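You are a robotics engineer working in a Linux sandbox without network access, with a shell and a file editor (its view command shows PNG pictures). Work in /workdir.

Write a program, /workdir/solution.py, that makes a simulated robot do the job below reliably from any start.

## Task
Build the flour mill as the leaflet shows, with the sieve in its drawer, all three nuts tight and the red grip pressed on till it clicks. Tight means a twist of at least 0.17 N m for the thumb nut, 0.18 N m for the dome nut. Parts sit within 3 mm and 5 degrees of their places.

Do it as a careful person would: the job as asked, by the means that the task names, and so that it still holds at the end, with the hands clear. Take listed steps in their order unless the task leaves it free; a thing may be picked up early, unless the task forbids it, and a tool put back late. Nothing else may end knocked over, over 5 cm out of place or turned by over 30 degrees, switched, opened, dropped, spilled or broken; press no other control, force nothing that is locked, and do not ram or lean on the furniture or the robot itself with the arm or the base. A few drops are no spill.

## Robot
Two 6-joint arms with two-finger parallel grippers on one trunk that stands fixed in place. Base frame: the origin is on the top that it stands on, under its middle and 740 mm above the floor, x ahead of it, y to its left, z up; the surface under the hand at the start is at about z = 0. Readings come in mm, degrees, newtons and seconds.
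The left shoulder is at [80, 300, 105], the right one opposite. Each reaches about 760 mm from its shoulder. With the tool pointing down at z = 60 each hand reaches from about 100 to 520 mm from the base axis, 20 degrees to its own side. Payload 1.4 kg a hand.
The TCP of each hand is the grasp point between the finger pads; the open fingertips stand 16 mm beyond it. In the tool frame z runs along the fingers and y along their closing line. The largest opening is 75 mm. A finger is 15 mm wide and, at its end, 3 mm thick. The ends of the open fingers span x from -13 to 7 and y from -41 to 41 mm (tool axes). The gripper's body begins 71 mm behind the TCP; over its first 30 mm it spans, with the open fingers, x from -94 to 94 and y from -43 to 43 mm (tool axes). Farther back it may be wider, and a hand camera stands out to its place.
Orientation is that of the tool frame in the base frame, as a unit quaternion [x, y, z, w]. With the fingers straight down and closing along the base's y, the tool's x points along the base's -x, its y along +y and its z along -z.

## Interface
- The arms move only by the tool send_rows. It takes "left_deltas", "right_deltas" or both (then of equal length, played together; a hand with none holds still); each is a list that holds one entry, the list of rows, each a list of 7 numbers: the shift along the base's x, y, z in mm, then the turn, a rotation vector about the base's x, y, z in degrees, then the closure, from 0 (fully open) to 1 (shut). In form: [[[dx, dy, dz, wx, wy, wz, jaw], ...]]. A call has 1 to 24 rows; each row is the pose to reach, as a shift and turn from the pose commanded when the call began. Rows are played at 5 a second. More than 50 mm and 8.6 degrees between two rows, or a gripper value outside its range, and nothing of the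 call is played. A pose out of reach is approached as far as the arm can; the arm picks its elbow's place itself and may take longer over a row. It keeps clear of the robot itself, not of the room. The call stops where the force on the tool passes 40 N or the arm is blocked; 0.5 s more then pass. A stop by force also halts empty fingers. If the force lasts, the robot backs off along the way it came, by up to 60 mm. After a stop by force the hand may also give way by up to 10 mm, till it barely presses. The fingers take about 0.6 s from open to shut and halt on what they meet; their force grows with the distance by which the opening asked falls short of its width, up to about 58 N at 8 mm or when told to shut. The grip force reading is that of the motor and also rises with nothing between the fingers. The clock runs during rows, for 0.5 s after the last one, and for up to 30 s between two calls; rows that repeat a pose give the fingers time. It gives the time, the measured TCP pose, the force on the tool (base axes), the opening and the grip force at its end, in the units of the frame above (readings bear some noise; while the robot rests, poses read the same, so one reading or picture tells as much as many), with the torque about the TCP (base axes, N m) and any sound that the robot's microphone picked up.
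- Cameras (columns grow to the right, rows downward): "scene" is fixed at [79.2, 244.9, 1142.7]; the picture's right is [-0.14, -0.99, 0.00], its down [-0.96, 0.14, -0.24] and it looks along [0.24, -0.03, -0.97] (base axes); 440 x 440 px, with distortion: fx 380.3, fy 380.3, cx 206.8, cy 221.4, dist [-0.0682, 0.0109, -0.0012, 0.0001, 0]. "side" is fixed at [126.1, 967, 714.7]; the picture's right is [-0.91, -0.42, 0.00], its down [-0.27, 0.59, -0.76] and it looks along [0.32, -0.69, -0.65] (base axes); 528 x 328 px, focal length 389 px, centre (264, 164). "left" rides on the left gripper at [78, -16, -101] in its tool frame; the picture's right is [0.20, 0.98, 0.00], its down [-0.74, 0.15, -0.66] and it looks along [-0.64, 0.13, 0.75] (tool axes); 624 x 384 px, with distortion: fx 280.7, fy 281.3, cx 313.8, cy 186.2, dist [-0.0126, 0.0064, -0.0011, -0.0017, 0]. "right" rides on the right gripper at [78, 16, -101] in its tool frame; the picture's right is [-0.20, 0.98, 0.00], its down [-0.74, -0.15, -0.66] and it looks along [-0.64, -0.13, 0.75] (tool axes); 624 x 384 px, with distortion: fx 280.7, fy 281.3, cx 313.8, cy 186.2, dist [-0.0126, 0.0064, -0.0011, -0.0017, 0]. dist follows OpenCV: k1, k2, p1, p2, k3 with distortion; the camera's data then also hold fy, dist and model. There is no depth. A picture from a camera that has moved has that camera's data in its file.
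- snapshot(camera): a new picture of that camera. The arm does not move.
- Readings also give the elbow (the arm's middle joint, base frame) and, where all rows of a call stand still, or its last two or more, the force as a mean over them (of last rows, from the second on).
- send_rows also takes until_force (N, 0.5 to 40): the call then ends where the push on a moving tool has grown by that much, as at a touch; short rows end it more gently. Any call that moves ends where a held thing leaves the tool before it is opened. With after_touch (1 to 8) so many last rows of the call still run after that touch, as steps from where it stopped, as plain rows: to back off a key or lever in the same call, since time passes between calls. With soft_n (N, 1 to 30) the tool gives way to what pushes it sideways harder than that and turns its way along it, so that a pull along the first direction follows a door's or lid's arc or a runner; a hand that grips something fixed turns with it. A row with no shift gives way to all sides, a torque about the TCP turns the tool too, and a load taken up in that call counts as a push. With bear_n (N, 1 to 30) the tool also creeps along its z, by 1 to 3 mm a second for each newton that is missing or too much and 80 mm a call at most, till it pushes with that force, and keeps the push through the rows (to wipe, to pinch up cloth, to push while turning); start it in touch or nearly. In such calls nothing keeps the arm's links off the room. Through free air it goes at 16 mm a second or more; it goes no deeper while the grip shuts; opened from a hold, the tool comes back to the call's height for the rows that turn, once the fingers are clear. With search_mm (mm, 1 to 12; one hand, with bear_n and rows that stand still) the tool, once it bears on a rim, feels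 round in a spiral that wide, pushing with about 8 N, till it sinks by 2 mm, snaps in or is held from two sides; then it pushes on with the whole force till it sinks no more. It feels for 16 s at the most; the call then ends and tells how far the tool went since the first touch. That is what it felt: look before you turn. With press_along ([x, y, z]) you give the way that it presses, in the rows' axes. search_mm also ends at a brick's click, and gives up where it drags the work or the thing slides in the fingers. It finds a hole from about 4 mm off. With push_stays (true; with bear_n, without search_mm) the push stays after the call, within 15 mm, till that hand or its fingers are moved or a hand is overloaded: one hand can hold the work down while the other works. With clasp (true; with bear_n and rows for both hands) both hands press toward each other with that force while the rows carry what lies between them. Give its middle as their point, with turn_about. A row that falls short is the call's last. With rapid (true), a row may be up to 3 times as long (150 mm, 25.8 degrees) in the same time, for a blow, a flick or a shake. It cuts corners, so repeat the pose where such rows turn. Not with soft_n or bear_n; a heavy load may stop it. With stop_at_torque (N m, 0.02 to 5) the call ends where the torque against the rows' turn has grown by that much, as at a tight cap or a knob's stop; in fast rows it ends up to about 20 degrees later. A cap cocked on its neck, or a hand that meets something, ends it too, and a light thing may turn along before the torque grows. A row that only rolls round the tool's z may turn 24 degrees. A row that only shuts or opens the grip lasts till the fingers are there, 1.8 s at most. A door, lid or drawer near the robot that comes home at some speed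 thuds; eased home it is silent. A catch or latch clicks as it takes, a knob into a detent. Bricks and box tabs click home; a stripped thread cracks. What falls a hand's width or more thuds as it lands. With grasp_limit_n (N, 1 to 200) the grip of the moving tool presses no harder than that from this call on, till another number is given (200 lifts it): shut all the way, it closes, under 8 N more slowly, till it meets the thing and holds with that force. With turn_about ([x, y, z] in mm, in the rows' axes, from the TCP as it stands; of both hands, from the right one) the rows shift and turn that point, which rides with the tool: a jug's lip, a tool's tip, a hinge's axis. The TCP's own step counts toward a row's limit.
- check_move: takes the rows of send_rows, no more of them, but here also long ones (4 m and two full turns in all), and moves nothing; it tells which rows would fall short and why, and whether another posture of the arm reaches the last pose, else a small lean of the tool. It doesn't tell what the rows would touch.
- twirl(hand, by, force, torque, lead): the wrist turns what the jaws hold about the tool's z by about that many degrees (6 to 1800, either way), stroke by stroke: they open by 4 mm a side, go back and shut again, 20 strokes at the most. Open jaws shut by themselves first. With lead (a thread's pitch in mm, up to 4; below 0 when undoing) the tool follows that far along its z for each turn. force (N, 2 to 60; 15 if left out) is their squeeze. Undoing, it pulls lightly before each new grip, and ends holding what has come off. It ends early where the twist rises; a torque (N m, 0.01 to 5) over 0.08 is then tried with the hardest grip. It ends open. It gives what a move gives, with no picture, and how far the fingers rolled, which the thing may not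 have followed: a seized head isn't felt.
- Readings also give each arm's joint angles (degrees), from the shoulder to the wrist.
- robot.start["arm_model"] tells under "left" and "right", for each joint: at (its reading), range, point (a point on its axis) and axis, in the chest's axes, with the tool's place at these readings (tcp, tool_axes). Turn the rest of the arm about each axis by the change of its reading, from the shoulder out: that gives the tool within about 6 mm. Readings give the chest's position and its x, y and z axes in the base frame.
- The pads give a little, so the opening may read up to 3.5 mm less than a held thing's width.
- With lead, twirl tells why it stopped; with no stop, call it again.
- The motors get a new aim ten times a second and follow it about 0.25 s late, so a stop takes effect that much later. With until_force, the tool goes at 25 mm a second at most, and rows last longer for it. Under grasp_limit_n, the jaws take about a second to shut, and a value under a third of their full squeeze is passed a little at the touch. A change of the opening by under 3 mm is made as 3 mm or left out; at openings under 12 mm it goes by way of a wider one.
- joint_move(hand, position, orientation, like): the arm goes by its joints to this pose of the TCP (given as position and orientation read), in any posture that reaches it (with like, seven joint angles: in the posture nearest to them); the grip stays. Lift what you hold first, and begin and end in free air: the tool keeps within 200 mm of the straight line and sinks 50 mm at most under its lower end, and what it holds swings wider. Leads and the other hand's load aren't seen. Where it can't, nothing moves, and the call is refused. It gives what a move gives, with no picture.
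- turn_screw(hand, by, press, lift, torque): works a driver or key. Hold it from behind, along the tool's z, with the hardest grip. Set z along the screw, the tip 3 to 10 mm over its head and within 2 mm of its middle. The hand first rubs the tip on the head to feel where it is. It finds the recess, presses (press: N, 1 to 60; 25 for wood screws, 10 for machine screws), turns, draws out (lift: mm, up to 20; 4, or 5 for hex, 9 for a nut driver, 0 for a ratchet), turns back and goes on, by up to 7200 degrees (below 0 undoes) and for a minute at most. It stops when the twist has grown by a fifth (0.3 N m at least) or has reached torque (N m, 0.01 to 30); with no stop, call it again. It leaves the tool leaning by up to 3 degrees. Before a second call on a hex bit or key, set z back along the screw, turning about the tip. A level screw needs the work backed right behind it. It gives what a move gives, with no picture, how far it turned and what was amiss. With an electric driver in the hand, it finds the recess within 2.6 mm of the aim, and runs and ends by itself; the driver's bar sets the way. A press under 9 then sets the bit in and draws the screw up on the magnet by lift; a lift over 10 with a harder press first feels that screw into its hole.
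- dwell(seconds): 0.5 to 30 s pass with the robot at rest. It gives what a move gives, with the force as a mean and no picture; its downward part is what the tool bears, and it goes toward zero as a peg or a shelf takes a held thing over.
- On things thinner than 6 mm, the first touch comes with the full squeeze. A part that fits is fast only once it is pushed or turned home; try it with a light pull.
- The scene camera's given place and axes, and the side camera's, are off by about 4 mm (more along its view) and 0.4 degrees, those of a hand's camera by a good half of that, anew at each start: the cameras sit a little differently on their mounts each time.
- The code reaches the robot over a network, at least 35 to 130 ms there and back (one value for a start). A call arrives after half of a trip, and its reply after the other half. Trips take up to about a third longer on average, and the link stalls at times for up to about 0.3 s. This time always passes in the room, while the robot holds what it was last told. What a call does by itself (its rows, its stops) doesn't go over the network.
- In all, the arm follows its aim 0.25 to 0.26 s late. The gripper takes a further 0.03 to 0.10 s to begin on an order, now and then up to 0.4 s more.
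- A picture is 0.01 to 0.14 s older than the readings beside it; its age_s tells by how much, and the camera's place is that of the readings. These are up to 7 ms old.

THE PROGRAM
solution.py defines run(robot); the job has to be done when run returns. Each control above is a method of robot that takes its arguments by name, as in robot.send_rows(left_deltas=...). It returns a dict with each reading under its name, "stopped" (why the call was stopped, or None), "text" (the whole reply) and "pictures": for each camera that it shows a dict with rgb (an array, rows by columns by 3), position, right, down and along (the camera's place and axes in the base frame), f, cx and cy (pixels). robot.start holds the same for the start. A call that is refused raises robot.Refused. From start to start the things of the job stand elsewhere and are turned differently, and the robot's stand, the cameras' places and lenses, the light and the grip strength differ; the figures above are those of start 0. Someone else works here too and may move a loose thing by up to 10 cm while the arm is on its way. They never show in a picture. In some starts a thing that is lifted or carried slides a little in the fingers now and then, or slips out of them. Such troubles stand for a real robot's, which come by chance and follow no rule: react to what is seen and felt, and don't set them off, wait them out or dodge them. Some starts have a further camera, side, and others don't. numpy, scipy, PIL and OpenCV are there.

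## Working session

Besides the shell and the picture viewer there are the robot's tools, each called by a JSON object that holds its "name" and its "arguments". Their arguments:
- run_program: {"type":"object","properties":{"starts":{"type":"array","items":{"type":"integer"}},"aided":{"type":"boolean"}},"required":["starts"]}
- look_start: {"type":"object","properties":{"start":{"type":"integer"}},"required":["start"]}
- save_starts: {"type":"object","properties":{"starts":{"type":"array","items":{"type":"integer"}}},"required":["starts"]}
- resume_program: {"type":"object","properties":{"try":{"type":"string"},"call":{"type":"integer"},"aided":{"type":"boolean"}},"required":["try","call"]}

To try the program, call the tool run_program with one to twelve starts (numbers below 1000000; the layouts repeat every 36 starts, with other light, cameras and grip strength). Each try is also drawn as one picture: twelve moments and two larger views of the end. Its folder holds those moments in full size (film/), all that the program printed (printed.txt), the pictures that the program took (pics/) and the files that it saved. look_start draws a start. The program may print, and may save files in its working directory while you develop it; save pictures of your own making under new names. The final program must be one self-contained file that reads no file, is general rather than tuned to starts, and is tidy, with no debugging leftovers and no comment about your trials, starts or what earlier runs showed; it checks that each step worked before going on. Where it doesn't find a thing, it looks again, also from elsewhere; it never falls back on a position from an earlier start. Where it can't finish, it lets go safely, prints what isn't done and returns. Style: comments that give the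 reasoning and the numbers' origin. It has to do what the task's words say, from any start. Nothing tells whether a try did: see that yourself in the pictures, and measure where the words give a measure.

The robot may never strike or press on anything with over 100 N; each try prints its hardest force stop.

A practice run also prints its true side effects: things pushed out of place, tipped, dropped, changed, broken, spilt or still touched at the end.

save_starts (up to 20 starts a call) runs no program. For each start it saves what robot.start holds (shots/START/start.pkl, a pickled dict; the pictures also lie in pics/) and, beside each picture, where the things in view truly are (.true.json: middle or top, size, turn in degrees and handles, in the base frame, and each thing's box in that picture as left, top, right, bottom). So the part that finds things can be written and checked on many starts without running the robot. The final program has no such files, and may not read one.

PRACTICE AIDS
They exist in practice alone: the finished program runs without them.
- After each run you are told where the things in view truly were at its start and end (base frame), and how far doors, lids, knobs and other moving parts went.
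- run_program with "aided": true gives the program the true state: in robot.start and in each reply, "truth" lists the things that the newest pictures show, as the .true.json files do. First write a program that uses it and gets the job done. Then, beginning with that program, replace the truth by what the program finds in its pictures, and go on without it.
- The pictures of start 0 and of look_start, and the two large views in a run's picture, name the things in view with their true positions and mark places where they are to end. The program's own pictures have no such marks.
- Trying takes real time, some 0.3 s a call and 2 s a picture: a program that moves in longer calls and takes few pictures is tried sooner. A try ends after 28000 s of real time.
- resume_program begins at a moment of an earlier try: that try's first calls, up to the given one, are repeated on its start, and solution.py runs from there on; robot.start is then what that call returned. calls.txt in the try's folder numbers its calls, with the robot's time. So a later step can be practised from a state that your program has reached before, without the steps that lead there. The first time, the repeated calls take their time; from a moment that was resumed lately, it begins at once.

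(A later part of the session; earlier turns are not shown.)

```bash
cd /workdir; ls; ls src dev; wc -l src/*.py
```

```text
dev
old
pics
runs
shots
solution.py
src
start0
tmp
dev:
__pycache__
ba0.py
ba1.py
brief.sh
build.py
col0.py
err.py
err2.py
err3.py
fing.py
fv.py
h.py
k.py
kin0.py
last.sh
mill.py
mo.py
p10_old.py
shape.py
t1.py
t2.py
x1.py

src:
p00_head.py
p10_geom.py
p20_models.py
p30_frames.py
p40_vision.py
p50_arm.py
p55_clear.py
p60_world.py
p70_handle.py
p75_fetch.py
p80_fit.py
p82_drawer.py
p85_screw.py
p87_crank.py
p90_site.py
   13 src/p00_head.py
  257 src/p10_geom.py
  112 src/p20_models.py
  173 src/p30_frames.py
  251 src/p40_vision.py
  168 src/p50_arm.py
  140 src/p55_clear.py
  131 src/p60_world.py
  190 src/p70_handle.py
   84 src/p75_fetch.py
  141 src/p80_fit.py
   95 src/p82_drawer.py
  114 src/p85_screw.py
   34 src/p87_crank.py
   27 src/p90_site.py
 1930 total
```

```bash
cd /workdir; cat src/p00_head.py src/p10_geom.py src/p20_models.py
```

```text
"""Builds the flour mill of the leaflet."""

import collections
import functools
import itertools
import math

import cv2
import numpy as np
from scipy.linalg import block_diag
from scipy.spatial import ConvexHull
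from scipy.spatial.distance import cdist
from scipy.spatial.transform import Rotation
# ----------------------------------------------------------------------------
# Frames. A pose is a 4 x 4 matrix; lengths are in mm, angles in degrees.
# ----------------------------------------------------------------------------

UP = np.array([0.0, 0.0, 1.0])
norm = np.linalg.norm


def unit(v):
    return v / np.maximum(norm(v, axis=-1, keepdims=True), 1e-12)


def wrap(angle, period=360.0):
    return (angle + period / 2) % period - period / 2


def bearing(v):
    return math.degrees(math.atan2(v[1], v[0]))


def heading(angle):
    return np.array([math.cos(math.radians(angle)), math.sin(math.radians(angle)), 0.0])


def rx(angle):
    c, s = math.cos(math.radians(angle)), math.sin(math.radians(angle))
    return np.array([[1, 0, 0], [0, c, -s], [0, s, c]])


def ry(angle):
    c, s = math.cos(math.radians(angle)), math.sin(math.radians(angle))
    return np.array([[c, 0, s], [0, 1, 0], [-s, 0, c]])


def rz(angle):
    c, s = math.cos(math.radians(angle)), math.sin(math.radians(angle))
    return np.array([[c, -s, 0], [s, c, 0], [0, 0, 1]])


def turn_matrix(vector):
    return cv2.Rodrigues(np.radians(np.asarray(vector, float)))[0]


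def turn_vector(matrix):
    return Rotation.from_matrix(matrix).as_rotvec(degrees=True)


def pose(place=(0, 0, 0), axes=None):
    T = np.eye(4)
    T[:3, 3] = place
    if axes is not None:
        T[:3, :3] = axes
    return T


def upright(x, y, z=0.0, yaw=0.0):
    return pose((x, y, z), rz(yaw))


def inverse(T):
    return pose(-T[:3, :3].T @ T[:3, 3], T[:3, :3].T)


def carry(T, points):
    return np.asarray(points, float) @ T[:3, :3].T + T[:3, 3]


def shifted(T, shift):
    return pose(T[:3, 3] + shift, T[:3, :3])


def turned(T, vector, about):
    """The pose turned about a point, both given in the outer frame."""
    Q = turn_matrix(vector)
    return pose(about + Q @ (T[:3, 3] - about), Q @ T[:3, :3])


def nudged(T, six):
    """The pose shifted and turned along its own axes."""
    return T @ pose(six[:3], turn_matrix(six[3:6]))


def difference(T, T0):
    """The inverse of nudged: the six numbers that take T0 to T."""
    D = inverse(T0) @ T
    return np.r_[D[:3, 3], turn_vector(D[:3, :3])]


def adjoint(T):
    """Takes a small nudge of the pose T to the same motion as seen at the outer frame's origin."""
    A = np.kron(np.eye(2), T[:3, :3])
    A[:3, 3:] = np.cross(T[:3, 3], T[:3, :3].T).T * math.radians(1)
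    return A


def yaw_of(T):
    return bearing(T[:3, 0])


def lean_of(T):
    return math.degrees(math.acos(min(1.0, T[2, 2])))


# ----------------------------------------------------------------------------
# Solids. Each can list points on its edges and say where rays meet it.
# ----------------------------------------------------------------------------


class Hull:
    """A convex solid round the given corners."""

    def __init__(self, corners, colour, drawn=True):
        self.corners = np.array(corners, float)
        self.colour, self.drawn = colour, drawn
        planes = ConvexHull(self.corners).equations
        self.planes = planes[np.unique(planes.round(4), axis=0, return_index=True)[1]]
        on = np.abs(self.corners @ self.planes[:, :3].T + self.planes[:, 3]) < 0.01
        pairs = itertools.combinations(range(len(self.corners)), 2)
        self.lines = [(i, j) for i, j in pairs if (on[i] & on[j]).sum() > 1]
        self.middle = (self.corners.min(0) + self.corners.max(0)) / 2
        self.reach = norm(self.corners - self.middle, axis=1).max()

    def edges(self, eye, gap):
        points, tangents = [], []
        for i, j in self.lines:
            line = self.corners[j] - self.corners[i]
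            n = max(1, round(norm(line) / gap))
            points.append(self.corners[i] + np.outer((np.arange(n) + 0.5) / n, line))
            tangents.append(np.tile(unit(line), (n, 1)))
        return np.vstack(points), np.vstack(tangents)

    def hit(self, eye, rays):
        slope = rays @ self.planes[:, :3].T
        slope[np.abs(slope) < 1e-9] = 1e-9
        t = -(self.planes[:, :3] @ eye + self.planes[:, 3]) / slope
        enter = np.where(slope < 0, t, -np.inf).max(1)
        leave = np.where(slope > 0, t, np.inf).min(1)
        return np.where((enter < leave) & (enter > 0), enter, np.inf)

    def distance(self, points):
        """Signed distance; beyond a corner it errs to the safe side."""
        return (points @ self.planes[:, :3].T + self.planes[:, 3]).max(1)


def box(x0, x1, y0, y1, z0, z1, colour, drawn=True):
    return Hull(list(itertools.product((x0, x1), (y0, y1), (z0, z1))), colour, drawn)


class Round:
    """A turned solid: a line of (radius, height) points spun about an upright axis."""

    def __init__(self, profile, colour, at=(0, 0), rims=None, drawn=True):
        self.profile = np.array(profile, float)
        self.colour, self.drawn = colour, drawn
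        self.at = np.array([*at, 0.0])
        self.rims = [i for i, (r, _) in enumerate(profile) if r > 0] if rims is None else rims
        r, z = self.profile.T
        self.middle = self.at + UP * (z.min() + z.max()) / 2
        self.reach = math.hypot(r.max(), np.ptp(z) / 2)

    def edges(self, eye, gap):
        eye = eye - self.at
        points, tangents = [], []
        for r, z in self.profile[self.rims]:
            n = max(12, round(2 * math.pi * r / gap))
            a = np.arange(n) * 2 * math.pi / n
            points.append(np.c_[r * np.cos(a), r * np.sin(a), np.full(n, z)])
            tangents.append(np.c_[-np.sin(a), np.cos(a), np.zeros(n)])
        before = None
        for i, ((r0, z0), (r1, z1)) in enumerate(zip(self.profile, self.profile[1:])):
            if z1 <= z0:  # only rising pieces are outer walls with an outline
                before = None
                continue
            cosine = (r0 + (r1 - r0) * (eye[2] - z0) / (z1 - z0)) / max(math.hypot(*eye[:2]), 1e-6)
            angle = math.degrees(math.acos(min(1.0, max(-1.0, cosine))))
            for side in (-1, 1):
                if abs(cosine) < 1 and z1 - z0 >= 1:
                    n = max(2 if r0 == r1 else 1, round((z1 - z0) / gap))
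                    out = heading(bearing(eye) + side * angle)
                    line = out * (r1 - r0) + UP * (z1 - z0)
                    points.append(out * r0 + UP * z0 + np.outer((np.arange(n) + 0.5) / n, line))
                    tangents.append(np.tile(unit(line), (n, 1)))
                # Where the wall bends inward, the outline runs on along the bend.
                n = 0 if before is None or i in self.rims else round(math.radians(angle - before) * r0 / gap)
                for k in range(n):
                    out = heading(bearing(eye) + side * (before + (angle - before) * (k + 0.5) / n))
                    points.append([out * r0 + UP * z0])
                    tangents.append([(-out[1], out[0], 0)])
            before = angle
        if not points:
            return np.zeros((0, 3)), np.zeros((0, 3))
        return np.vstack(points) + self.at, np.vstack(tangents)

    def hit(self, eye, rays):
        e = eye - self.at
        first = np.full(len(rays), np.inf)
        dx, dy, dz = rays.T
        with np.errstate(all="ignore"):
            for (r0, z0), (r1, z1) in zip(self.profile, self.profile[1:]):
                if z0 == z1:
                    t = (z0 - e[2]) / dz
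                    r = np.hypot(e[0] + t * dx, e[1] + t * dy)
                    first = np.where((t > 0) & (t < first) & ((r - r0) * (r - r1) <= 0), t, first)
                    continue
                k = (r1 - r0) / (z1 - z0)
                r = r0 + k * (e[2] - z0)
                a = dx * dx + dy * dy - (k * dz) ** 2
                b = e[0] * dx + e[1] * dy - r * k * dz
                root = np.sqrt(b * b - a * (e[0] ** 2 + e[1] ** 2 - r * r))
                for t in ((-b - root) / a, (-b + root) / a):
                    z = e[2] + t * dz
                    first = np.where((t > 0) & (t < first) & ((z - z0) * (z - z1) <= 0), t, first)
        return first

    def distance(self, points):
        r, z = np.hypot(*(points - self.at)[:, :2].T), points[:, 2]
        a, b = self.profile, np.roll(self.profile, -1, axis=0)
        p = np.c_[r, z][:, None]
        t = np.clip(((p - a) * (b - a)).sum(2) / np.maximum(((b - a) ** 2).sum(1), 1e-9), 0, 1)
        gap = norm(p - a - t[..., None] * (b - a), axis=2).min(1)
        with np.errstate(all="ignore"):
            cross = a[:, 0] + (z[:, None] - a[:, 1]) * (b[:, 0] - a[:, 0]) / (b[:, 1] - a[:, 1])
        spans = (a[:, 1] > z[:, None]) != (b[:, 1] > z[:, None])
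        return np.where((spans & (cross > r[:, None])).sum(1) % 2, -gap, gap)


class Wire:
    """Edges to look for that belong to no solid of their own."""

    drawn, reach, middle = True, 0.0, np.zeros(3)

    def __init__(self, corners, lines):
        self.corners, self.lines = np.array(corners, float), lines

    edges = Hull.edges


def tube(outer, inner, z0, z1, colour, at=(0, 0), drawn=True):
    profile = [(inner, z0), (outer, z0), (outer, z1), (inner, z1), (inner, z0)]
    return Round(profile, colour, at, [1, 2, 3, 4] if inner else [1, 2], drawn)


def cast(bodies, eye, rays):
    """For rays from the eye: how far the first solid is, its body's number and its colour."""
    depth = np.full(len(rays), np.inf)
    owner = np.full(len(rays), -1)
    colour = np.full(len(rays), "", object)
    for number, (solids, T) in enumerate(bodies):
        e, d = (eye - T[:3, 3]) @ T[:3, :3], rays @ T[:3, :3]
        for solid in solids:
            to = solid.middle - e
            near = np.flatnonzero(to @ to - (d @ to) ** 2 < solid.reach ** 2)
            if len(near):
                t = solid.hit(e, d[near])
                near, t = near[t < depth[near]], t[t < depth[near]]
                depth[near], owner[near], colour[near] = t, number, solid.colour
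    return depth, owner, colour
# ----------------------------------------------------------------------------
# The kit and the hand. All sizes were measured by fitting these solids to
# close pictures of the parts. A part's origin is the middle of its foot.
# ----------------------------------------------------------------------------

ROD_X, ROD_TOP = 56.0, 170.0  # the case's two rods stand on its x axis; the drawer opens to -y
FLOOR, DECK, BEARING_TOP = 10.5, 74.0, 81.8  # heights of the case's floor, top plate and bearing
SHAFT_LENGTH, COLLAR = 135.0, 18.0  # the shaft's collar begins this far above its foot
CRANK_PIN_X, CRANK_PIN_TOP = 85.0, 24.0  # from the crank's hub
RACK_PITCH, RACK_FLOOR = 56.0, 5.0  # the rack holds pillar, pillar, shaft in a row along its y


def pin(radius, z0, z1, x=0.0):
    return Round([(0, z0), (radius, z0), (radius, z1 - 1), (radius - 1, z1), (0, z1)], "steel", (x, 0), [3])


def circle(radius, z, x=0.0):
    return Round([(radius, z), (radius + 0.01, z)], "", (x, 0), [0])


def tray(x, y, wall, z0, z1, colour):
    return [box(-x, wall - x, -y, y, z0, z1, colour, False), box(x - wall, x, -y, y, z0, z1, colour, False),
            box(-x, x, -y, wall - y, z0, z1, colour, False), box(-x, x, y - wall, y, z0, z1, colour, False)]


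def rectangle(x0, x1, y0, y1, z, trim=0.0):
    """The four sides of a level rectangle, each shortened at both ends."""
    corners = [(x0 + trim, y0, z), (x1 - trim, y0, z), (x0 + trim, y1, z), (x1 - trim, y1, z),
               (x0, y0 + trim, z), (x0, y1 - trim, z), (x1, y0 + trim, z), (x1, y1 - trim, z)]
    return Wire(corners, [(0, 1), (2, 3), (4, 5), (6, 7)])


SHAPES = {
    "case": [
        box(-75, 75, -75, 75, 0, FLOOR, "black"), box(-68, 68, -68, 68, 62, DECK, "brown"),
        box(-62, -51.5, -62, 62, FLOOR, 62, "brown"), box(51.5, 62, -62, 62, FLOOR, 62, "brown"),
        box(-52, 52, 52, 62, FLOOR, 62, "brown", False), tube(34.7, 30.2, DECK, 81.3, "green"),
        Round([(10, DECK), (10, BEARING_TOP), (5.2, BEARING_TOP), (5.2, DECK)], "brass", rims=[1, 2]),
        pin(3, DECK, ROD_TOP, ROD_X), pin(3, DECK, ROD_TOP, -ROD_X)],
    # The drawer's origin is the point that ends over the middle of the case.
    "drawer": [
        box(-60, 60, -72, -62, 0, 47.7, "brown"), box(-50, -44.7, -62, 50, 0, 46, "wood", False),
        box(44.7, 50, -62, 50, 0, 46, "wood", False), box(-50, 50, 45, 50, 0, 46, "wood", False),
        box(-50, 50, -62, 50, 0, 4, "wood", False), box(-8, 8, -90, -83, 16, 32, "brass", False),
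        Wire([(-50, -62, 46), (-50, 50, 46), (50, 50, 46), (50, -62, 46), (-50, -62, 0), (-50, 50, 0),
              (50, 50, 0), (50, -62, 0), (-44.7, -62, 46), (-44.7, 45, 46), (44.7, 45, 46), (44.7, -62, 46)],
             [(0, 1), (1, 2), (2, 3), (4, 5), (5, 6), (6, 7), (1, 5), (2, 6), (8, 9), (9, 10), (10, 11)])],
    "sieve": [
        *tray(43.5, 52.5, 2, 0, 18.5, "steel"), box(-42, 42, -51, 51, 0, 2, "mesh", False),
        rectangle(-42.6, 42.6, -51.8, 51.8, 18.7, 4), rectangle(-43.5, 43.5, -52.5, 52.5, 0, 4),
        rectangle(-41.3, 41.3, -50.3, 50.3, 2.2, 4)],
    "rack": [box(-26, 26, -82, 82, 0, 21, "wood")],
    "shaft": [Round([(0, 0), (5, 0), (5, COLLAR), (9, COLLAR), (9, 22), (5.9, 22), (5.9, 103), (4, 103),
                     (4, 134), (3, SHAFT_LENGTH), (0, SHAFT_LENGTH)], "steel", rims=[4, 6, 9])],
    "cone": [Round([(6, 0), (17.9, 0), (17.9, 10.5), (10.9, 26), (6, 26), (6, 0)], "cream", rims=[1, 3, 4])],
    "ring": [Round([(20.3, 0), (29.8, 0), (29.8, 28), (23.9, 28), (20.3, 0)], "grey", rims=[0, 1, 2, 3])],
    "hopper": [Round([(30.3, 0), (33, 0), (33, 11.5), (43.8, 34), (43.8, 46), (40.5, 46), (40.5, 35), (23, 9),
                      (23, 6), (30.3, 6), (30.3, 0)], "green", rims=[1, 4, 5])],
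    "pillar": [tube(8.7, 3.2, 0, 72, "black")],
    "bridge": [box(-68, 68, -15, 15, 0, 10, "green"), circle(8.5, 10.01), circle(3.4, 10.01, ROD_X),
               circle(3.4, 10.01, -ROD_X)],
    "thumb nut": [tube(12.1, 3.2, 0, 12, "brass")],
    "bush": [Round([(5.9, 0), (8.3, 0), (8.3, 9), (14, 9), (14, 18), (5.9, 18), (5.9, 0)], "white",
                   rims=[1, 3, 4, 5])],
    "spacer": [tube(12.9, 4.1, 0, 9, "copper")],
    "crank": [tube(12, 4.0, 0, 10, "black"), box(10, 96, -7.2, 7.2, 0, 10, "black"),
              pin(4, 10, CRANK_PIN_TOP, CRANK_PIN_X)],
    "dome nut": [Round([(0, 0), (12.8, 0), (12.8, 14.5), (11.6, 15), (9, 19.3), (5, 22), (0, 23)], "mirror",
                       rims=[1, 2])],
    "grip": [Round([(0, 0), (11.3, 0), (10.6, 9), (15.8, 24.5), (15.8, 30), (10, 37), (0, 37)], "red",
                   rims=[1, 5])],
}
ROUND = {kind for kind, solids in SHAPES.items() if len(solids) == 1 and isinstance(solids[0], Round)}

FINGER_TIP, FINGER_FRONT = 15.0, 6.3  # z of the tip and x of the edge that faces the camera (tool frame)
FULL_OPENING = 75.0


def finger_corners(side, opening):
    """A finger is a thin blade near its tip and a wedge from there up to its rail."""
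    blade = [(6.3, 0, 15), (-7, 0, 14), (6.3, 2.8, 15), (-7, 2.8, 14), (6.3, 0, -12), (-28, 0, -12),
             (6.3, 7.5, -12), (-28, 7.5, -12)]
    wedge = blade[4:] + [(6.3, 0, -62), (6.3, 25, -52), (6.3, 25, -62), (-60, 0, -50), (-94, 0, -62),
                         (-94, 14, -62)]
    return [(np.array(c) + (0, opening / 2, 0)) * (1, side, 1) for c in (blade, wedge)]


@functools.lru_cache(maxsize=None)
def hand_solids(opening):
    """The hand as its own camera sees it. The fingers' sharp edges tell how that camera is mounted."""
    outline = np.array([(6.2, -0.3, 14.7), (6.3, 1.9, -30), (-6.8, -0.15, 13.2), (-43.5, 1.3, -30),
                        (6.2, 2.75, 14.7), (6.3, 7.45, -11.9), (6.3, 20.85, -44)]) + (0, opening / 2, 0)
    solids = [box(-94, 10, -45, 45, -100, -62, "hand", False)]
    for side in (-1, 1):
        solids += [Hull(c, "hand", False) for c in finger_corners(side, opening)]
        solids.append(Wire(outline * (1, side, 1), [(0, 1), (2, 3), (0, 2), (0, 4), (4, 5), (5, 6)]))
    return solids


def skin(solids, gap):
    """Points on the solids' edges and rims, about `gap` apart, for clearance checks."""
    points = []
    for solid in solids:
        if isinstance(solid, Hull):
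            points += [solid.corners, solid.edges(None, gap)[0]]
        elif isinstance(solid, Round):
            for (r0, z0), (r1, z1) in zip(solid.profile, solid.profile[1:]):
                for t in np.arange(0, 1, gap / max(gap, abs(z1 - z0))):
                    r = r0 + t * (r1 - r0)
                    a = np.linspace(0, 2 * math.pi, int(2 * math.pi * r / gap) + 4, endpoint=False)
                    points.append(solid.at + np.c_[r * np.cos(a), r * np.sin(a), 0 * a + z0 + t * (z1 - z0)])
    return np.vstack(points)
```

```bash
cd /workdir; cat src/p30_frames.py src/p40_vision.py
```

```text
# ----------------------------------------------------------------------------
# What is where. The arms' readings are off by degrees, so the arms' errors,
# the cameras' mounts and the things' poses are all estimated together, as a
# tree of frames with one covariance (an extended Kalman filter).
# ----------------------------------------------------------------------------


class Belief:
    def __init__(self):
        self.cov = np.zeros((0, 0))
        self.frames = []

    def add(self, frame, spread):
        n = len(self.cov)
        self.cov = block_diag(self.cov, np.diag(np.square(spread, dtype=float)))
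        self.frames.append(frame)
        return slice(n, len(self.cov))

    def link(self, frame, other):
        """How all the errors move `frame` against `other`, in the frame's own axes."""
        return adjoint(inverse(frame.pose)) @ (frame.motion() - other.motion())

    def learn(self, link, weight, pull):
        """Take in a measurement of link @ errors, given as its information matrix and vector."""
        shared = self.cov @ link.T
        gain = shared @ np.linalg.inv(np.eye(len(link)) + weight @ link @ shared)
        self.cov -= gain @ weight @ shared.T
        self.cov = (self.cov + self.cov.T) / 2
        step = gain @ pull
        for frame in self.frames:
            frame.correct(step[frame.rows])


class Frame:
    """A pose that is fixed to its parent frame (None: the table) and known only roughly."""

    def __init__(self, belief, parent, local, spread):
        self.belief, self.parent, self.local = belief, parent, local
        self.rows = belief.add(self, spread)

    @property
    def pose(self):
        return self.parent.pose @ self.local if self.parent else self.local

    @property
    def place(self):
        return self.pose[:3, 3]

    def rides_on(self, frame):
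        return self.parent is not None and (self.parent is frame or self.parent.rides_on(frame))

    def motion(self):
        """How all the errors move this frame (6 rows, as from `adjoint`)."""
        motion = self.parent.motion() if self.parent else np.zeros((6, len(self.belief.cov)))
        motion[:, self.rows] = self.own_motion()
        return motion

    def own_motion(self):
        return adjoint(self.pose)

    def correct(self, step):
        if step.any():
            self.local = nudged(self.local, step)

    def loosen(self, spread):
        self.belief.cov[self.rows, self.rows] += np.diag(np.square(spread, dtype=float))

    def put(self, parent, local, spread):
        """Forget what was known and start again from this pose."""
        self.parent, self.local = parent, local
        self.belief.cov[self.rows, :] = self.belief.cov[:, self.rows] = 0
        self.loosen(spread)

    def hand_to(self, parent):
        """From now on ride with another frame; what is known about the pose is kept."""
        T, cov = self.pose, self.belief.cov
        link = adjoint(inverse(T)) @ (self.motion() - (parent.motion() if parent else 0))
        shared = link @ cov
        cov[self.rows, :], cov[:, self.rows] = shared, shared.T
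        cov[self.rows, self.rows] = shared @ link.T
        self.parent, self.local = parent, inverse(parent.pose) @ T if parent else T


class Thing(Frame):
    def __init__(self, belief, kind):
        super().__init__(belief, None, np.eye(4), np.zeros(6))
        self.kind, self.solids = kind, SHAPES.get(kind, [])
        self.known = False


# The arm's geometry, reduced from robot.start["arm_model"]: a yaw joint, three pitch joints, a wrist
# yaw and a roll. Joint angles here are zero with the upper arm upright.
ARM_BASE = {"left": np.array([60.0, 300.0, 105.0]), "right": np.array([60.0, -300.0, 105.0])}
SHOULDER, UPPER_ARM = np.array([20.0, 0.0, 0.0]), 264.0
FOREARM, WRIST, TCP = np.array([245.0, 0.0, 60.0]), 74.0, np.array([44.0, 0.0, 166.3])
JOINT_LOW = np.array([-148.0, -88, 2, -88, -88, -118])
JOINT_HIGH = np.array([148.0, 118, 175, 88, 88, 118])
FINGERS_DOWN = np.diag([-1.0, 1.0, -1.0])


def linkage(q):
    """The tool's pose, a point on each joint's axis and those axes, all from the arm's base."""
    turret = rz(q[0])
    shoulder = turret @ SHOULDER
    elbow = shoulder + turret @ ry(q[1])[:, 2] * UPPER_ARM
    pitch = elbow + turret @ ry(q[1] + q[2] - 90) @ FOREARM
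    link = turret @ ry(q[1] + q[2] + q[3] - 180)
    wrist = pitch - link[:, 2] * WRIST
    rolled = link @ rx(q[4])
    axes = rolled @ rz(q[5]) @ FINGERS_DOWN
    points = np.array([np.zeros(3), shoulder, elbow, pitch, wrist, wrist])
    across = turret[:, 1]
    return pose(wrist + axes @ TCP, axes), points, np.array([UP, across, across, across, link[:, 0], rolled[:, 2]])


def solve_joints(T):
    """The joint angles for a tool pose given from the arm's base, or None if it is too far."""
    wrist = T[:3, 3] - T[:3, :3] @ TCP
    turret = rz(bearing(wrist))
    M = turret.T @ T[:3, :3] @ FINGERS_DOWN
    slope = math.degrees(math.atan2(M[0, 2], M[2, 2]))
    x, _, z = turret.T @ wrist + ry(slope)[:, 2] * WRIST - SHOULDER
    fore = math.hypot(FOREARM[0], FOREARM[2])
    cosine = (x * x + z * z - UPPER_ARM ** 2 - fore ** 2) / (2 * UPPER_ARM * fore)
    if abs(cosine) > 1:
        return None
    bend = math.acos(cosine)
    q1 = math.degrees(math.atan2(x, z) - math.atan2(fore * math.sin(bend), UPPER_ARM + fore * cosine))
    q2 = math.degrees(bend + math.atan2(FOREARM[2], FOREARM[0]))
    return np.array([bearing(wrist), q1, q2, wrap(slope + 180 - q1 - q2),
                     -math.degrees(math.asin(min(1.0, max(-1.0, M[1, 2])))), bearing(M[1, 1::-1])])


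def joint_room(q):
    return -99.0 if q is None else min((q - JOINT_LOW).min(), (JOINT_HIGH - q).min())


def gravity_torques(q):
    """N m on each joint from rough link masses; the joints sag in proportion."""
    T, points, axes = linkage(q)
    middles = np.vstack([(points[1:4] + points[2:5]) / 2, points[4], carry(T, (-39, 0, -96))])
    weights = np.array([1.47, 0.98, 0.47, 0.4, 0.75]) * 9.81e-3
    levers = middles[None] - points[:, None]
    beyond = np.arange(5)[None] + 1 >= np.arange(6)[:, None]
    moments = ((levers[..., 0] * axes[:, None, 1] - levers[..., 1] * axes[:, None, 0]) * weights * beyond)
    return moments.sum(1)


class Joints(Frame):
    """The tool as the joints carry it: each joint truly stands off its reading by an offset and a sag."""

    def __init__(self, belief, base):
        # Offsets of some 1.5 degrees, and sags in degrees per N m, as pictures of the kit from many
        # postures give them.
        self.errors = np.r_[np.zeros(6), 0, 0.05, 0.05, 0.4, 0.7, 0]
        self.read, self.torques = np.zeros(6), np.zeros(6)
        super().__init__(belief, base, np.eye(4), [1.8] * 6 + [0, 0.04, 0.05, 0.3, 0.4, 0])

    def truly(self, read):
        return read + self.errors[:6] + self.errors[6:] * gravity_torques(read)

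    def set(self, read):
        self.read, self.torques = read, gravity_torques(read)
        self.local, self.points, self.axes = linkage(self.truly(read))

    def own_motion(self):
        turns = adjoint(self.parent.pose) @ np.c_[np.cross(self.points, self.axes) * math.radians(1), self.axes].T
        return np.c_[turns, turns * self.torques]

    def correct(self, step):
        if step.any():
            self.errors = self.errors + step
            self.set(self.read)
# ----------------------------------------------------------------------------
# Seeing. A thing is measured by fitting the edges of its model to a picture.
# ----------------------------------------------------------------------------

# Each material's tone (see Picture) less that of the table, and its spread, from pictures of the kit.
TONES = {
    "black": ((-1.05, -0.18, -0.33), (0.35, 0.11, 0.12)),
    "brass": ((-0.25, 0.28, 0.72), (0.42, 0.15, 0.24)),
    "brown": ((-0.48, 0.38, 0.12), (0.35, 0.07, 0.10)),
    "copper": ((-0.50, 0.86, 0.39), (0.30, 0.11, 0.14)),
    "cream": ((0.18, -0.17, -0.24), (0.26, 0.055, 0.07)),
    "green": ((-0.68, -0.70, -0.07), (0.33, 0.18, 0.12)),
    "grey": ((-0.60, -0.13, -0.23), (0.28, 0.10, 0.12)),
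    "mesh": ((0.04, -0.26, -0.37), (0.22, 0.06, 0.07)),
    "red": ((-0.62, 1.15, -0.17), (0.33, 0.24, 0.15)),
    "white": ((0.25, -0.24, -0.32), (0.40, 0.07, 0.07)),
    "wood": ((-0.17, 0.16, 0.11), (0.25, 0.05, 0.07)),
}
TONE_MIX = np.array([(0.25, 0.5, 0.25), (2.0, -2.0, 0), (0, 1.5, -1.5)], np.float32).T


def sample(image, pixels):
    """The image's values at a two-dimensional array of pixels."""
    return cv2.remap(image, pixels.astype(np.float32), None, cv2.INTER_LINEAR, borderMode=cv2.BORDER_REPLICATE)


class Picture:
    """One picture with its lens; `reported` is the camera's pose as the robot gives it."""

    def __init__(self, data):
        self.rgb = np.ascontiguousarray(data["rgb"], np.uint8)
        axes = np.c_[data["right"], data["down"], data["along"]]
        self.reported = pose(data["position"], Rotation.from_matrix(axes).as_matrix())
        self.focal = np.array([data["f"], data.get("fy", data["f"])], float)
        self.centre = np.array([data["cx"], data["cy"]], float)
        self.dist = np.array(data.get("dist", np.zeros(5)), float)
        self.size = np.array(self.rgb.shape[1::-1])
        # Log colour turns shading into an offset. Brightness comes first; the two colour
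        # differences are stretched because they mark a part's outline better than shadows do.
        self.light = cv2.GaussianBlur(self.rgb.astype(np.float32), (0, 0), 0.6) + 20
        self.tone = np.log(self.light) @ TONE_MIX
        self.table = np.zeros(3, np.float32)
        self.maps = {}

    def project(self, points):
        """Pixels of points given in the camera's frame."""
        depth = np.maximum(points[..., 2], 1e-3)
        x, y = np.clip(points[..., 0] / depth, -2, 2), np.clip(points[..., 1] / depth, -2, 2)
        k1, k2, p1, p2, k3 = self.dist
        r2 = x * x + y * y
        g = 1 + r2 * (k1 + r2 * (k2 + r2 * k3))
        u = x * g + 2 * p1 * x * y + p2 * (r2 + 2 * x * x)
        v = y * g + p1 * (r2 + 2 * y * y) + 2 * p2 * x * y
        return np.stack([u, v], -1) * self.focal + self.centre

    def rays(self, pixels):
        """Directions, in the camera's frame, in which these pixels look."""
        K = np.array([[self.focal[0], 0, self.centre[0]], [0, self.focal[1], self.centre[1]], [0, 0, 1]])
        flat = cv2.undistortPoints(np.asarray(pixels, float).reshape(-1, 1, 2), K, self.dist)[:, 0]
        return unit(np.c_[flat, np.ones(len(flat))])

    def inside(self, pixels, margin=1):
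        return ((pixels >= margin) & (pixels <= self.size - 1 - margin)).all(-1)

    def grain(self, blur):
        """At each pixel the edge direction's double angle, as a vector of length 0 (flat) to 1 (sharp)."""
        if ("grain", blur) not in self.maps:
            if "tensor" not in self.maps:
                gx, gy = cv2.Sobel(self.tone, -1, 1, 0) / 8, cv2.Sobel(self.tone, -1, 0, 1) / 8
                xx, yy, xy = (gx * gx).sum(2), (gy * gy).sum(2), (gx * gy).sum(2)
                # The table's wood grain has slopes up to about 0.03 a pixel.
                self.maps["tensor"] = np.dstack([xx - yy, 2 * xy]) / (xx + yy + 0.04 ** 2)[..., None]
            # Blurring spreads a thin edge out; the factor restores its height.
            self.maps["grain", blur] = cv2.GaussianBlur(self.maps["tensor"], (0, 0), blur) * math.hypot(1, blur / 1.3)
        return self.maps["grain", blur]

    def likeness(self, colour, blur):
        """At each pixel, from 0 to 1, how much it looks like this material."""
        if (colour, blur) not in self.maps:
            if blur:
                self.maps[colour, blur] = cv2.GaussianBlur(self.likeness(colour, 0), (0, 0), blur)
            else:
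                mean, spread = np.array(TONES[colour], np.float32)
                far = np.square((self.tone - self.table - mean) / spread).sum(2)
                self.maps[colour, 0] = 1 / (1 + np.square(far / 6))
        return self.maps[colour, blur]

    def nearest_edges(self, pixels, normals, reach):
        """How far along each normal the best edge lies, and how clear it is (0 to 1)."""
        steps = np.arange(-reach - 1, reach + 1.01, 0.5)
        line = pixels[:, None] + normals[:, None] * steps[:, None]
        along = (normals @ [[0, 1], [-1, 0]])[:, None]
        # The logarithm would shift a blurred edge toward its dark side, so here it is made linear.
        light = sum(sample(self.light, line + along * k) for k in (-1, 0, 1))
        tone = light / light.mean(1, keepdims=True) @ TONE_MIX
        slope, steps = norm(tone[:, 4:] - tone[:, :-4], axis=2) / 2, steps[2:-2]
        peak = np.zeros(slope.shape, bool)
        peak[:, 1:-1] = (slope[:, 1:-1] >= slope[:, 2:]) & (slope[:, 1:-1] > slope[:, :-2])
        liking = np.minimum(slope, 0.25) * np.exp(-0.5 * (steps / (0.6 * reach)) ** 2)
        i, j = np.arange(len(pixels)), (peak * liking).argmax(1).clip(1, len(steps) - 2)
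        a, b, c = slope[i, j - 1], slope[i, j], slope[i, j + 1]
        offset = steps[j] + 0.25 * (a - c) / np.minimum(a - 2 * b + c, -1e-6)
        return offset * peak[i, j], peak[i, j] * b * b / (b * b + 0.06 ** 2)


class Sight:
    """How solids at a pose should show in a picture: points on their edges, on their faces and
    just outside them, all in the solids' own frame. `others` are (solids, pose) that may hide them."""

    def __init__(self, picture, eye, solids, T, others):
        self.picture, self.view = picture, inverse(eye) @ T
        self.eye = inverse(self.view)[:3, 3]
        self.bodies = [(solids, np.eye(4))] + [(s, inverse(T) @ other) for s, other in others]
        drawn = [s for s in solids if s.drawn]
        self.pixel = norm(self.eye - drawn[0].middle) / picture.focal[0]  # mm a pixel
        edges = [s.edges(self.eye, min(6.0, 2.5 * self.pixel)) for s in drawn]
        points, tangents = (np.vstack(e) for e in zip(*edges))
        keep = (carry(self.view, points)[:, 2] > 20) & picture.inside(self.pixels(points), 3)
        if keep.any():
            keep[keep] = self.unhidden(points[keep])
        self.points, pixels = points[keep], self.pixels(points[keep])
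        self.normals = unit(self.pixels(self.points + 0.1 * tangents[keep]) - pixels) @ [[0, 1], [-1, 0]]
        self.faces = None

    def unhidden(self, points):
        """Points that are in the open, and not so near a hiding thing's rim as to be mixed up with it."""
        rays = points - self.eye
        far = norm(rays, axis=1)
        free = cast(self.bodies, self.eye, unit(rays))[0] > far - 1.0
        for aside in np.vstack([self.view[:2, :3], -self.view[:2, :3]]) * 2.0 * self.pixel:
            free[free] = cast(self.bodies[1:], self.eye, unit(rays[free] + aside))[0] > far[free] - 6.0
        return free

    def contrasts(self):
        """1 for edge points with different materials on their two sides, less for creases in one."""
        pixels = self.pixels(self.points)
        sides = [cast(self.bodies, self.eye, self.picture.rays(pixels + k * self.normals) @ self.view[:3, :3])[2]
                 for k in (-1.5, 1.5)]
        return np.where((sides[0] == sides[1]) & (sides[0] != ""), 0.3, 1.0)

    def pixels(self, points, nudge=None):
        return self.picture.project(carry(self.view if nudge is None else nudged(self.view, nudge), points))

    def slopes(self, points):
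        """How the points' pixels move as the solids are nudged: points by 2 by 6."""
        here = self.pixels(points)
        return np.stack([(self.pixels(points, step) - here) * 100 for step in np.eye(6) / 100], -1)

    def paint(self):
        """For each material, points that should show it and points close by that should not."""
        if self.faces is None:
            pixels = self.pixels(self.points)
            step = max(1.0, math.sqrt(np.prod(np.ptp(pixels, axis=0) + 1)) / 18)
            u, v = (np.arange(a - 3 * step, b + 3 * step, step) for a, b in zip(pixels.min(0), pixels.max(0)))
            grid = np.stack(np.meshgrid(u, v), -1).reshape(-1, 2)
            rays = self.picture.rays(grid) @ self.view[:3, :3]
            depth, owner, colour = cast(self.bodies, self.eye, rays)
            own, seen = owner == 0, self.picture.inside(grid)
            self.faces = []
            for name in sorted(set(colour[own & seen]) & set(TONES)):
                on = own & seen & (colour == name)
                near = cv2.dilate(on.reshape(len(v), -1).astype(np.uint8), np.ones((5, 5))).ravel() > 0
                off = near & seen & (colour != name) & (depth > np.median(depth[on]) - 40)
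                points = self.eye + rays * np.where(on, depth, np.median(depth[on]))[:, None]
                self.faces.append((name, points[on], points[off], on.sum() / (own & seen).sum()))
        return self.faces

    def scores(self, place, blur):
        """Edge and colour agreement of many trial poses; place(points) gives their pixels in each."""
        some = slice(None, None, len(self.points) // 120 + 1)
        nx, ny = self.normals[some].T
        grain = sample(self.picture.grain(blur), place(self.points[some]))
        edge = (grain * np.c_[nx * nx - ny * ny, 2 * nx * ny]).sum(2).mean(1)
        fill = np.zeros(len(edge))
        for name, on, off, share in self.paint():
            likeness = self.picture.likeness(name, blur)
            fill += share * sample(likeness, place(on[::len(on) // 50 + 1])).mean(1)
            if len(off) > 5:
                fill -= share * sample(likeness, place(off[::len(off) // 40 + 1])).mean(1)
        return edge, fill

    def modes(self, cov):
        """The covariance as nudges of one sigma each, sorted by how many pixels they move the outline."""
        values, vectors = np.linalg.eigh(cov)
        root = vectors * np.sqrt(np.maximum(values, 1e-12))
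        moves = self.slopes(self.points[::len(self.points) // 30 + 1]).reshape(-1, 6) @ root
        _, sizes, mix = np.linalg.svd(moves / math.sqrt(len(moves) / 2), full_matrices=False)
        return root @ mix.T, sizes

    def search(self, cov, random):
        """The nudge, within some three sigma, that agrees best with the picture: trials are strewn
        widely on a blurred picture, then ever closer round the best ones on sharper ones."""
        modes, sizes = self.modes(cov)
        if sizes[0] < 0.8:
            return np.zeros(6)
        blur = 4.0 if sizes[0] > 16 else 2.0 if sizes[0] > 4 else 1.0
        count = int(np.clip(12 * np.prod(np.maximum(1, sizes / blur)), 200, 4000))
        trials = random.normal(size=(count, 6)) * 1.4 * (sizes > 0.3)
        trials[0] = 0
        for spread in (2.0 * blur, 1.2 * blur, 0.6 * blur, 0.6, None):
            edge, fill = self.scores(lambda p: self.pixels(p) + np.moveaxis(self.slopes(p) @ modes @ trials.T, 2, 0),
                                     blur)
            best = trials[np.argsort(0.006 * np.square(trials).sum(1) - edge - fill)[:12]]
            if spread is None:
                return modes @ best[0]
            blur = max(1.0, blur / 2)
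            width = np.minimum(0.7, spread / np.maximum(sizes, 1e-6)) * (sizes > 0.3)
            trials = np.vstack([best, np.repeat(best, 20, axis=0) + random.normal(size=(240, 6)) * width])


Fit = collections.namedtuple("Fit", "nudge weight pull edge fill count surprise score good")


def fit(picture, eye, solids, T, others, cov, random):
    """Measure solids that should be at pose T, give or take a nudge of covariance cov.
    Returns None if they can't be in view."""
    sight = Sight(picture, eye, solids, T, others)
    if len(sight.points) < 12:
        return None
    nudge = sight.search(cov, random)
    if nudge.any():
        sight = Sight(picture, eye, solids, nudged(T, nudge), others)
        if len(sight.points) < 12:
            return None
    first = nudge
    slopes = (sight.slopes(sight.points) * sight.normals[..., None]).sum(1)
    for reach in (3.0, 2.5, 2.0, 2.0):
        offset, clear = picture.nearest_edges(sight.pixels(sight.points, nudge - first), sight.normals, reach)
        # Edges are found to 0.4 pixels, but neighbours err together, so each counts as for 0.7.
        weights = clear / (1 + np.square(offset / (0.3 * reach))) / 0.7 ** 2
        weight = slopes.T @ (slopes * weights[:, None])
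        pull = slopes.T @ (weights * offset) + weight @ nudge
        nudge = cov @ np.linalg.solve(np.eye(6) + weight @ cov, pull)
    fill = sight.scores(lambda p: sight.pixels(p, nudge - first)[None], 1.0)[1][0]
    share = sum(face[3] for face in sight.paint())
    edge = np.average(clear * np.exp(-0.5 * np.square(offset / 0.8)), weights=sight.contrasts())
    # However many edge points there are, the model's own errors leave a quarter of a pixel. And as its
    # size may be 0.3 mm off, the size of its image tells the distance only roughly.
    middle = sight.points.mean(0)
    centre, far = adjoint(pose(middle)), np.r_[middle - sight.eye, 0, 0, 0]
    far *= 0.3 / norm(sight.points - middle, axis=1).mean()
    floor = centre @ (np.diag(np.square([0.25 * sight.pixel] * 3 + [0.1] * 3)) + np.outer(far, far)) @ centre.T
    damping = np.linalg.inv(np.eye(6) + weight @ floor)
    fill = fill / share if share > 0.3 else None
    surprise = nudge @ np.linalg.solve(cov + 1e-4 * np.eye(6), nudge)
    # In the hand's shadow a pale part takes on the table's colour, so many clear edges count alone.
    sure = edge > 0.57 and len(sight.points) > 70
    least = 0.32 if solids[0].colour == "mirror" else 0.42  # a mirror's outline is faint in places
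    good = bool(surprise < 36 and (sure or edge > least and (fill is None or fill > 0.12)))
    return Fit(nudge, damping @ weight, damping @ pull, edge, fill, len(sight.points), surprise,
               edge + 0.3 * (fill or 0), good)
```

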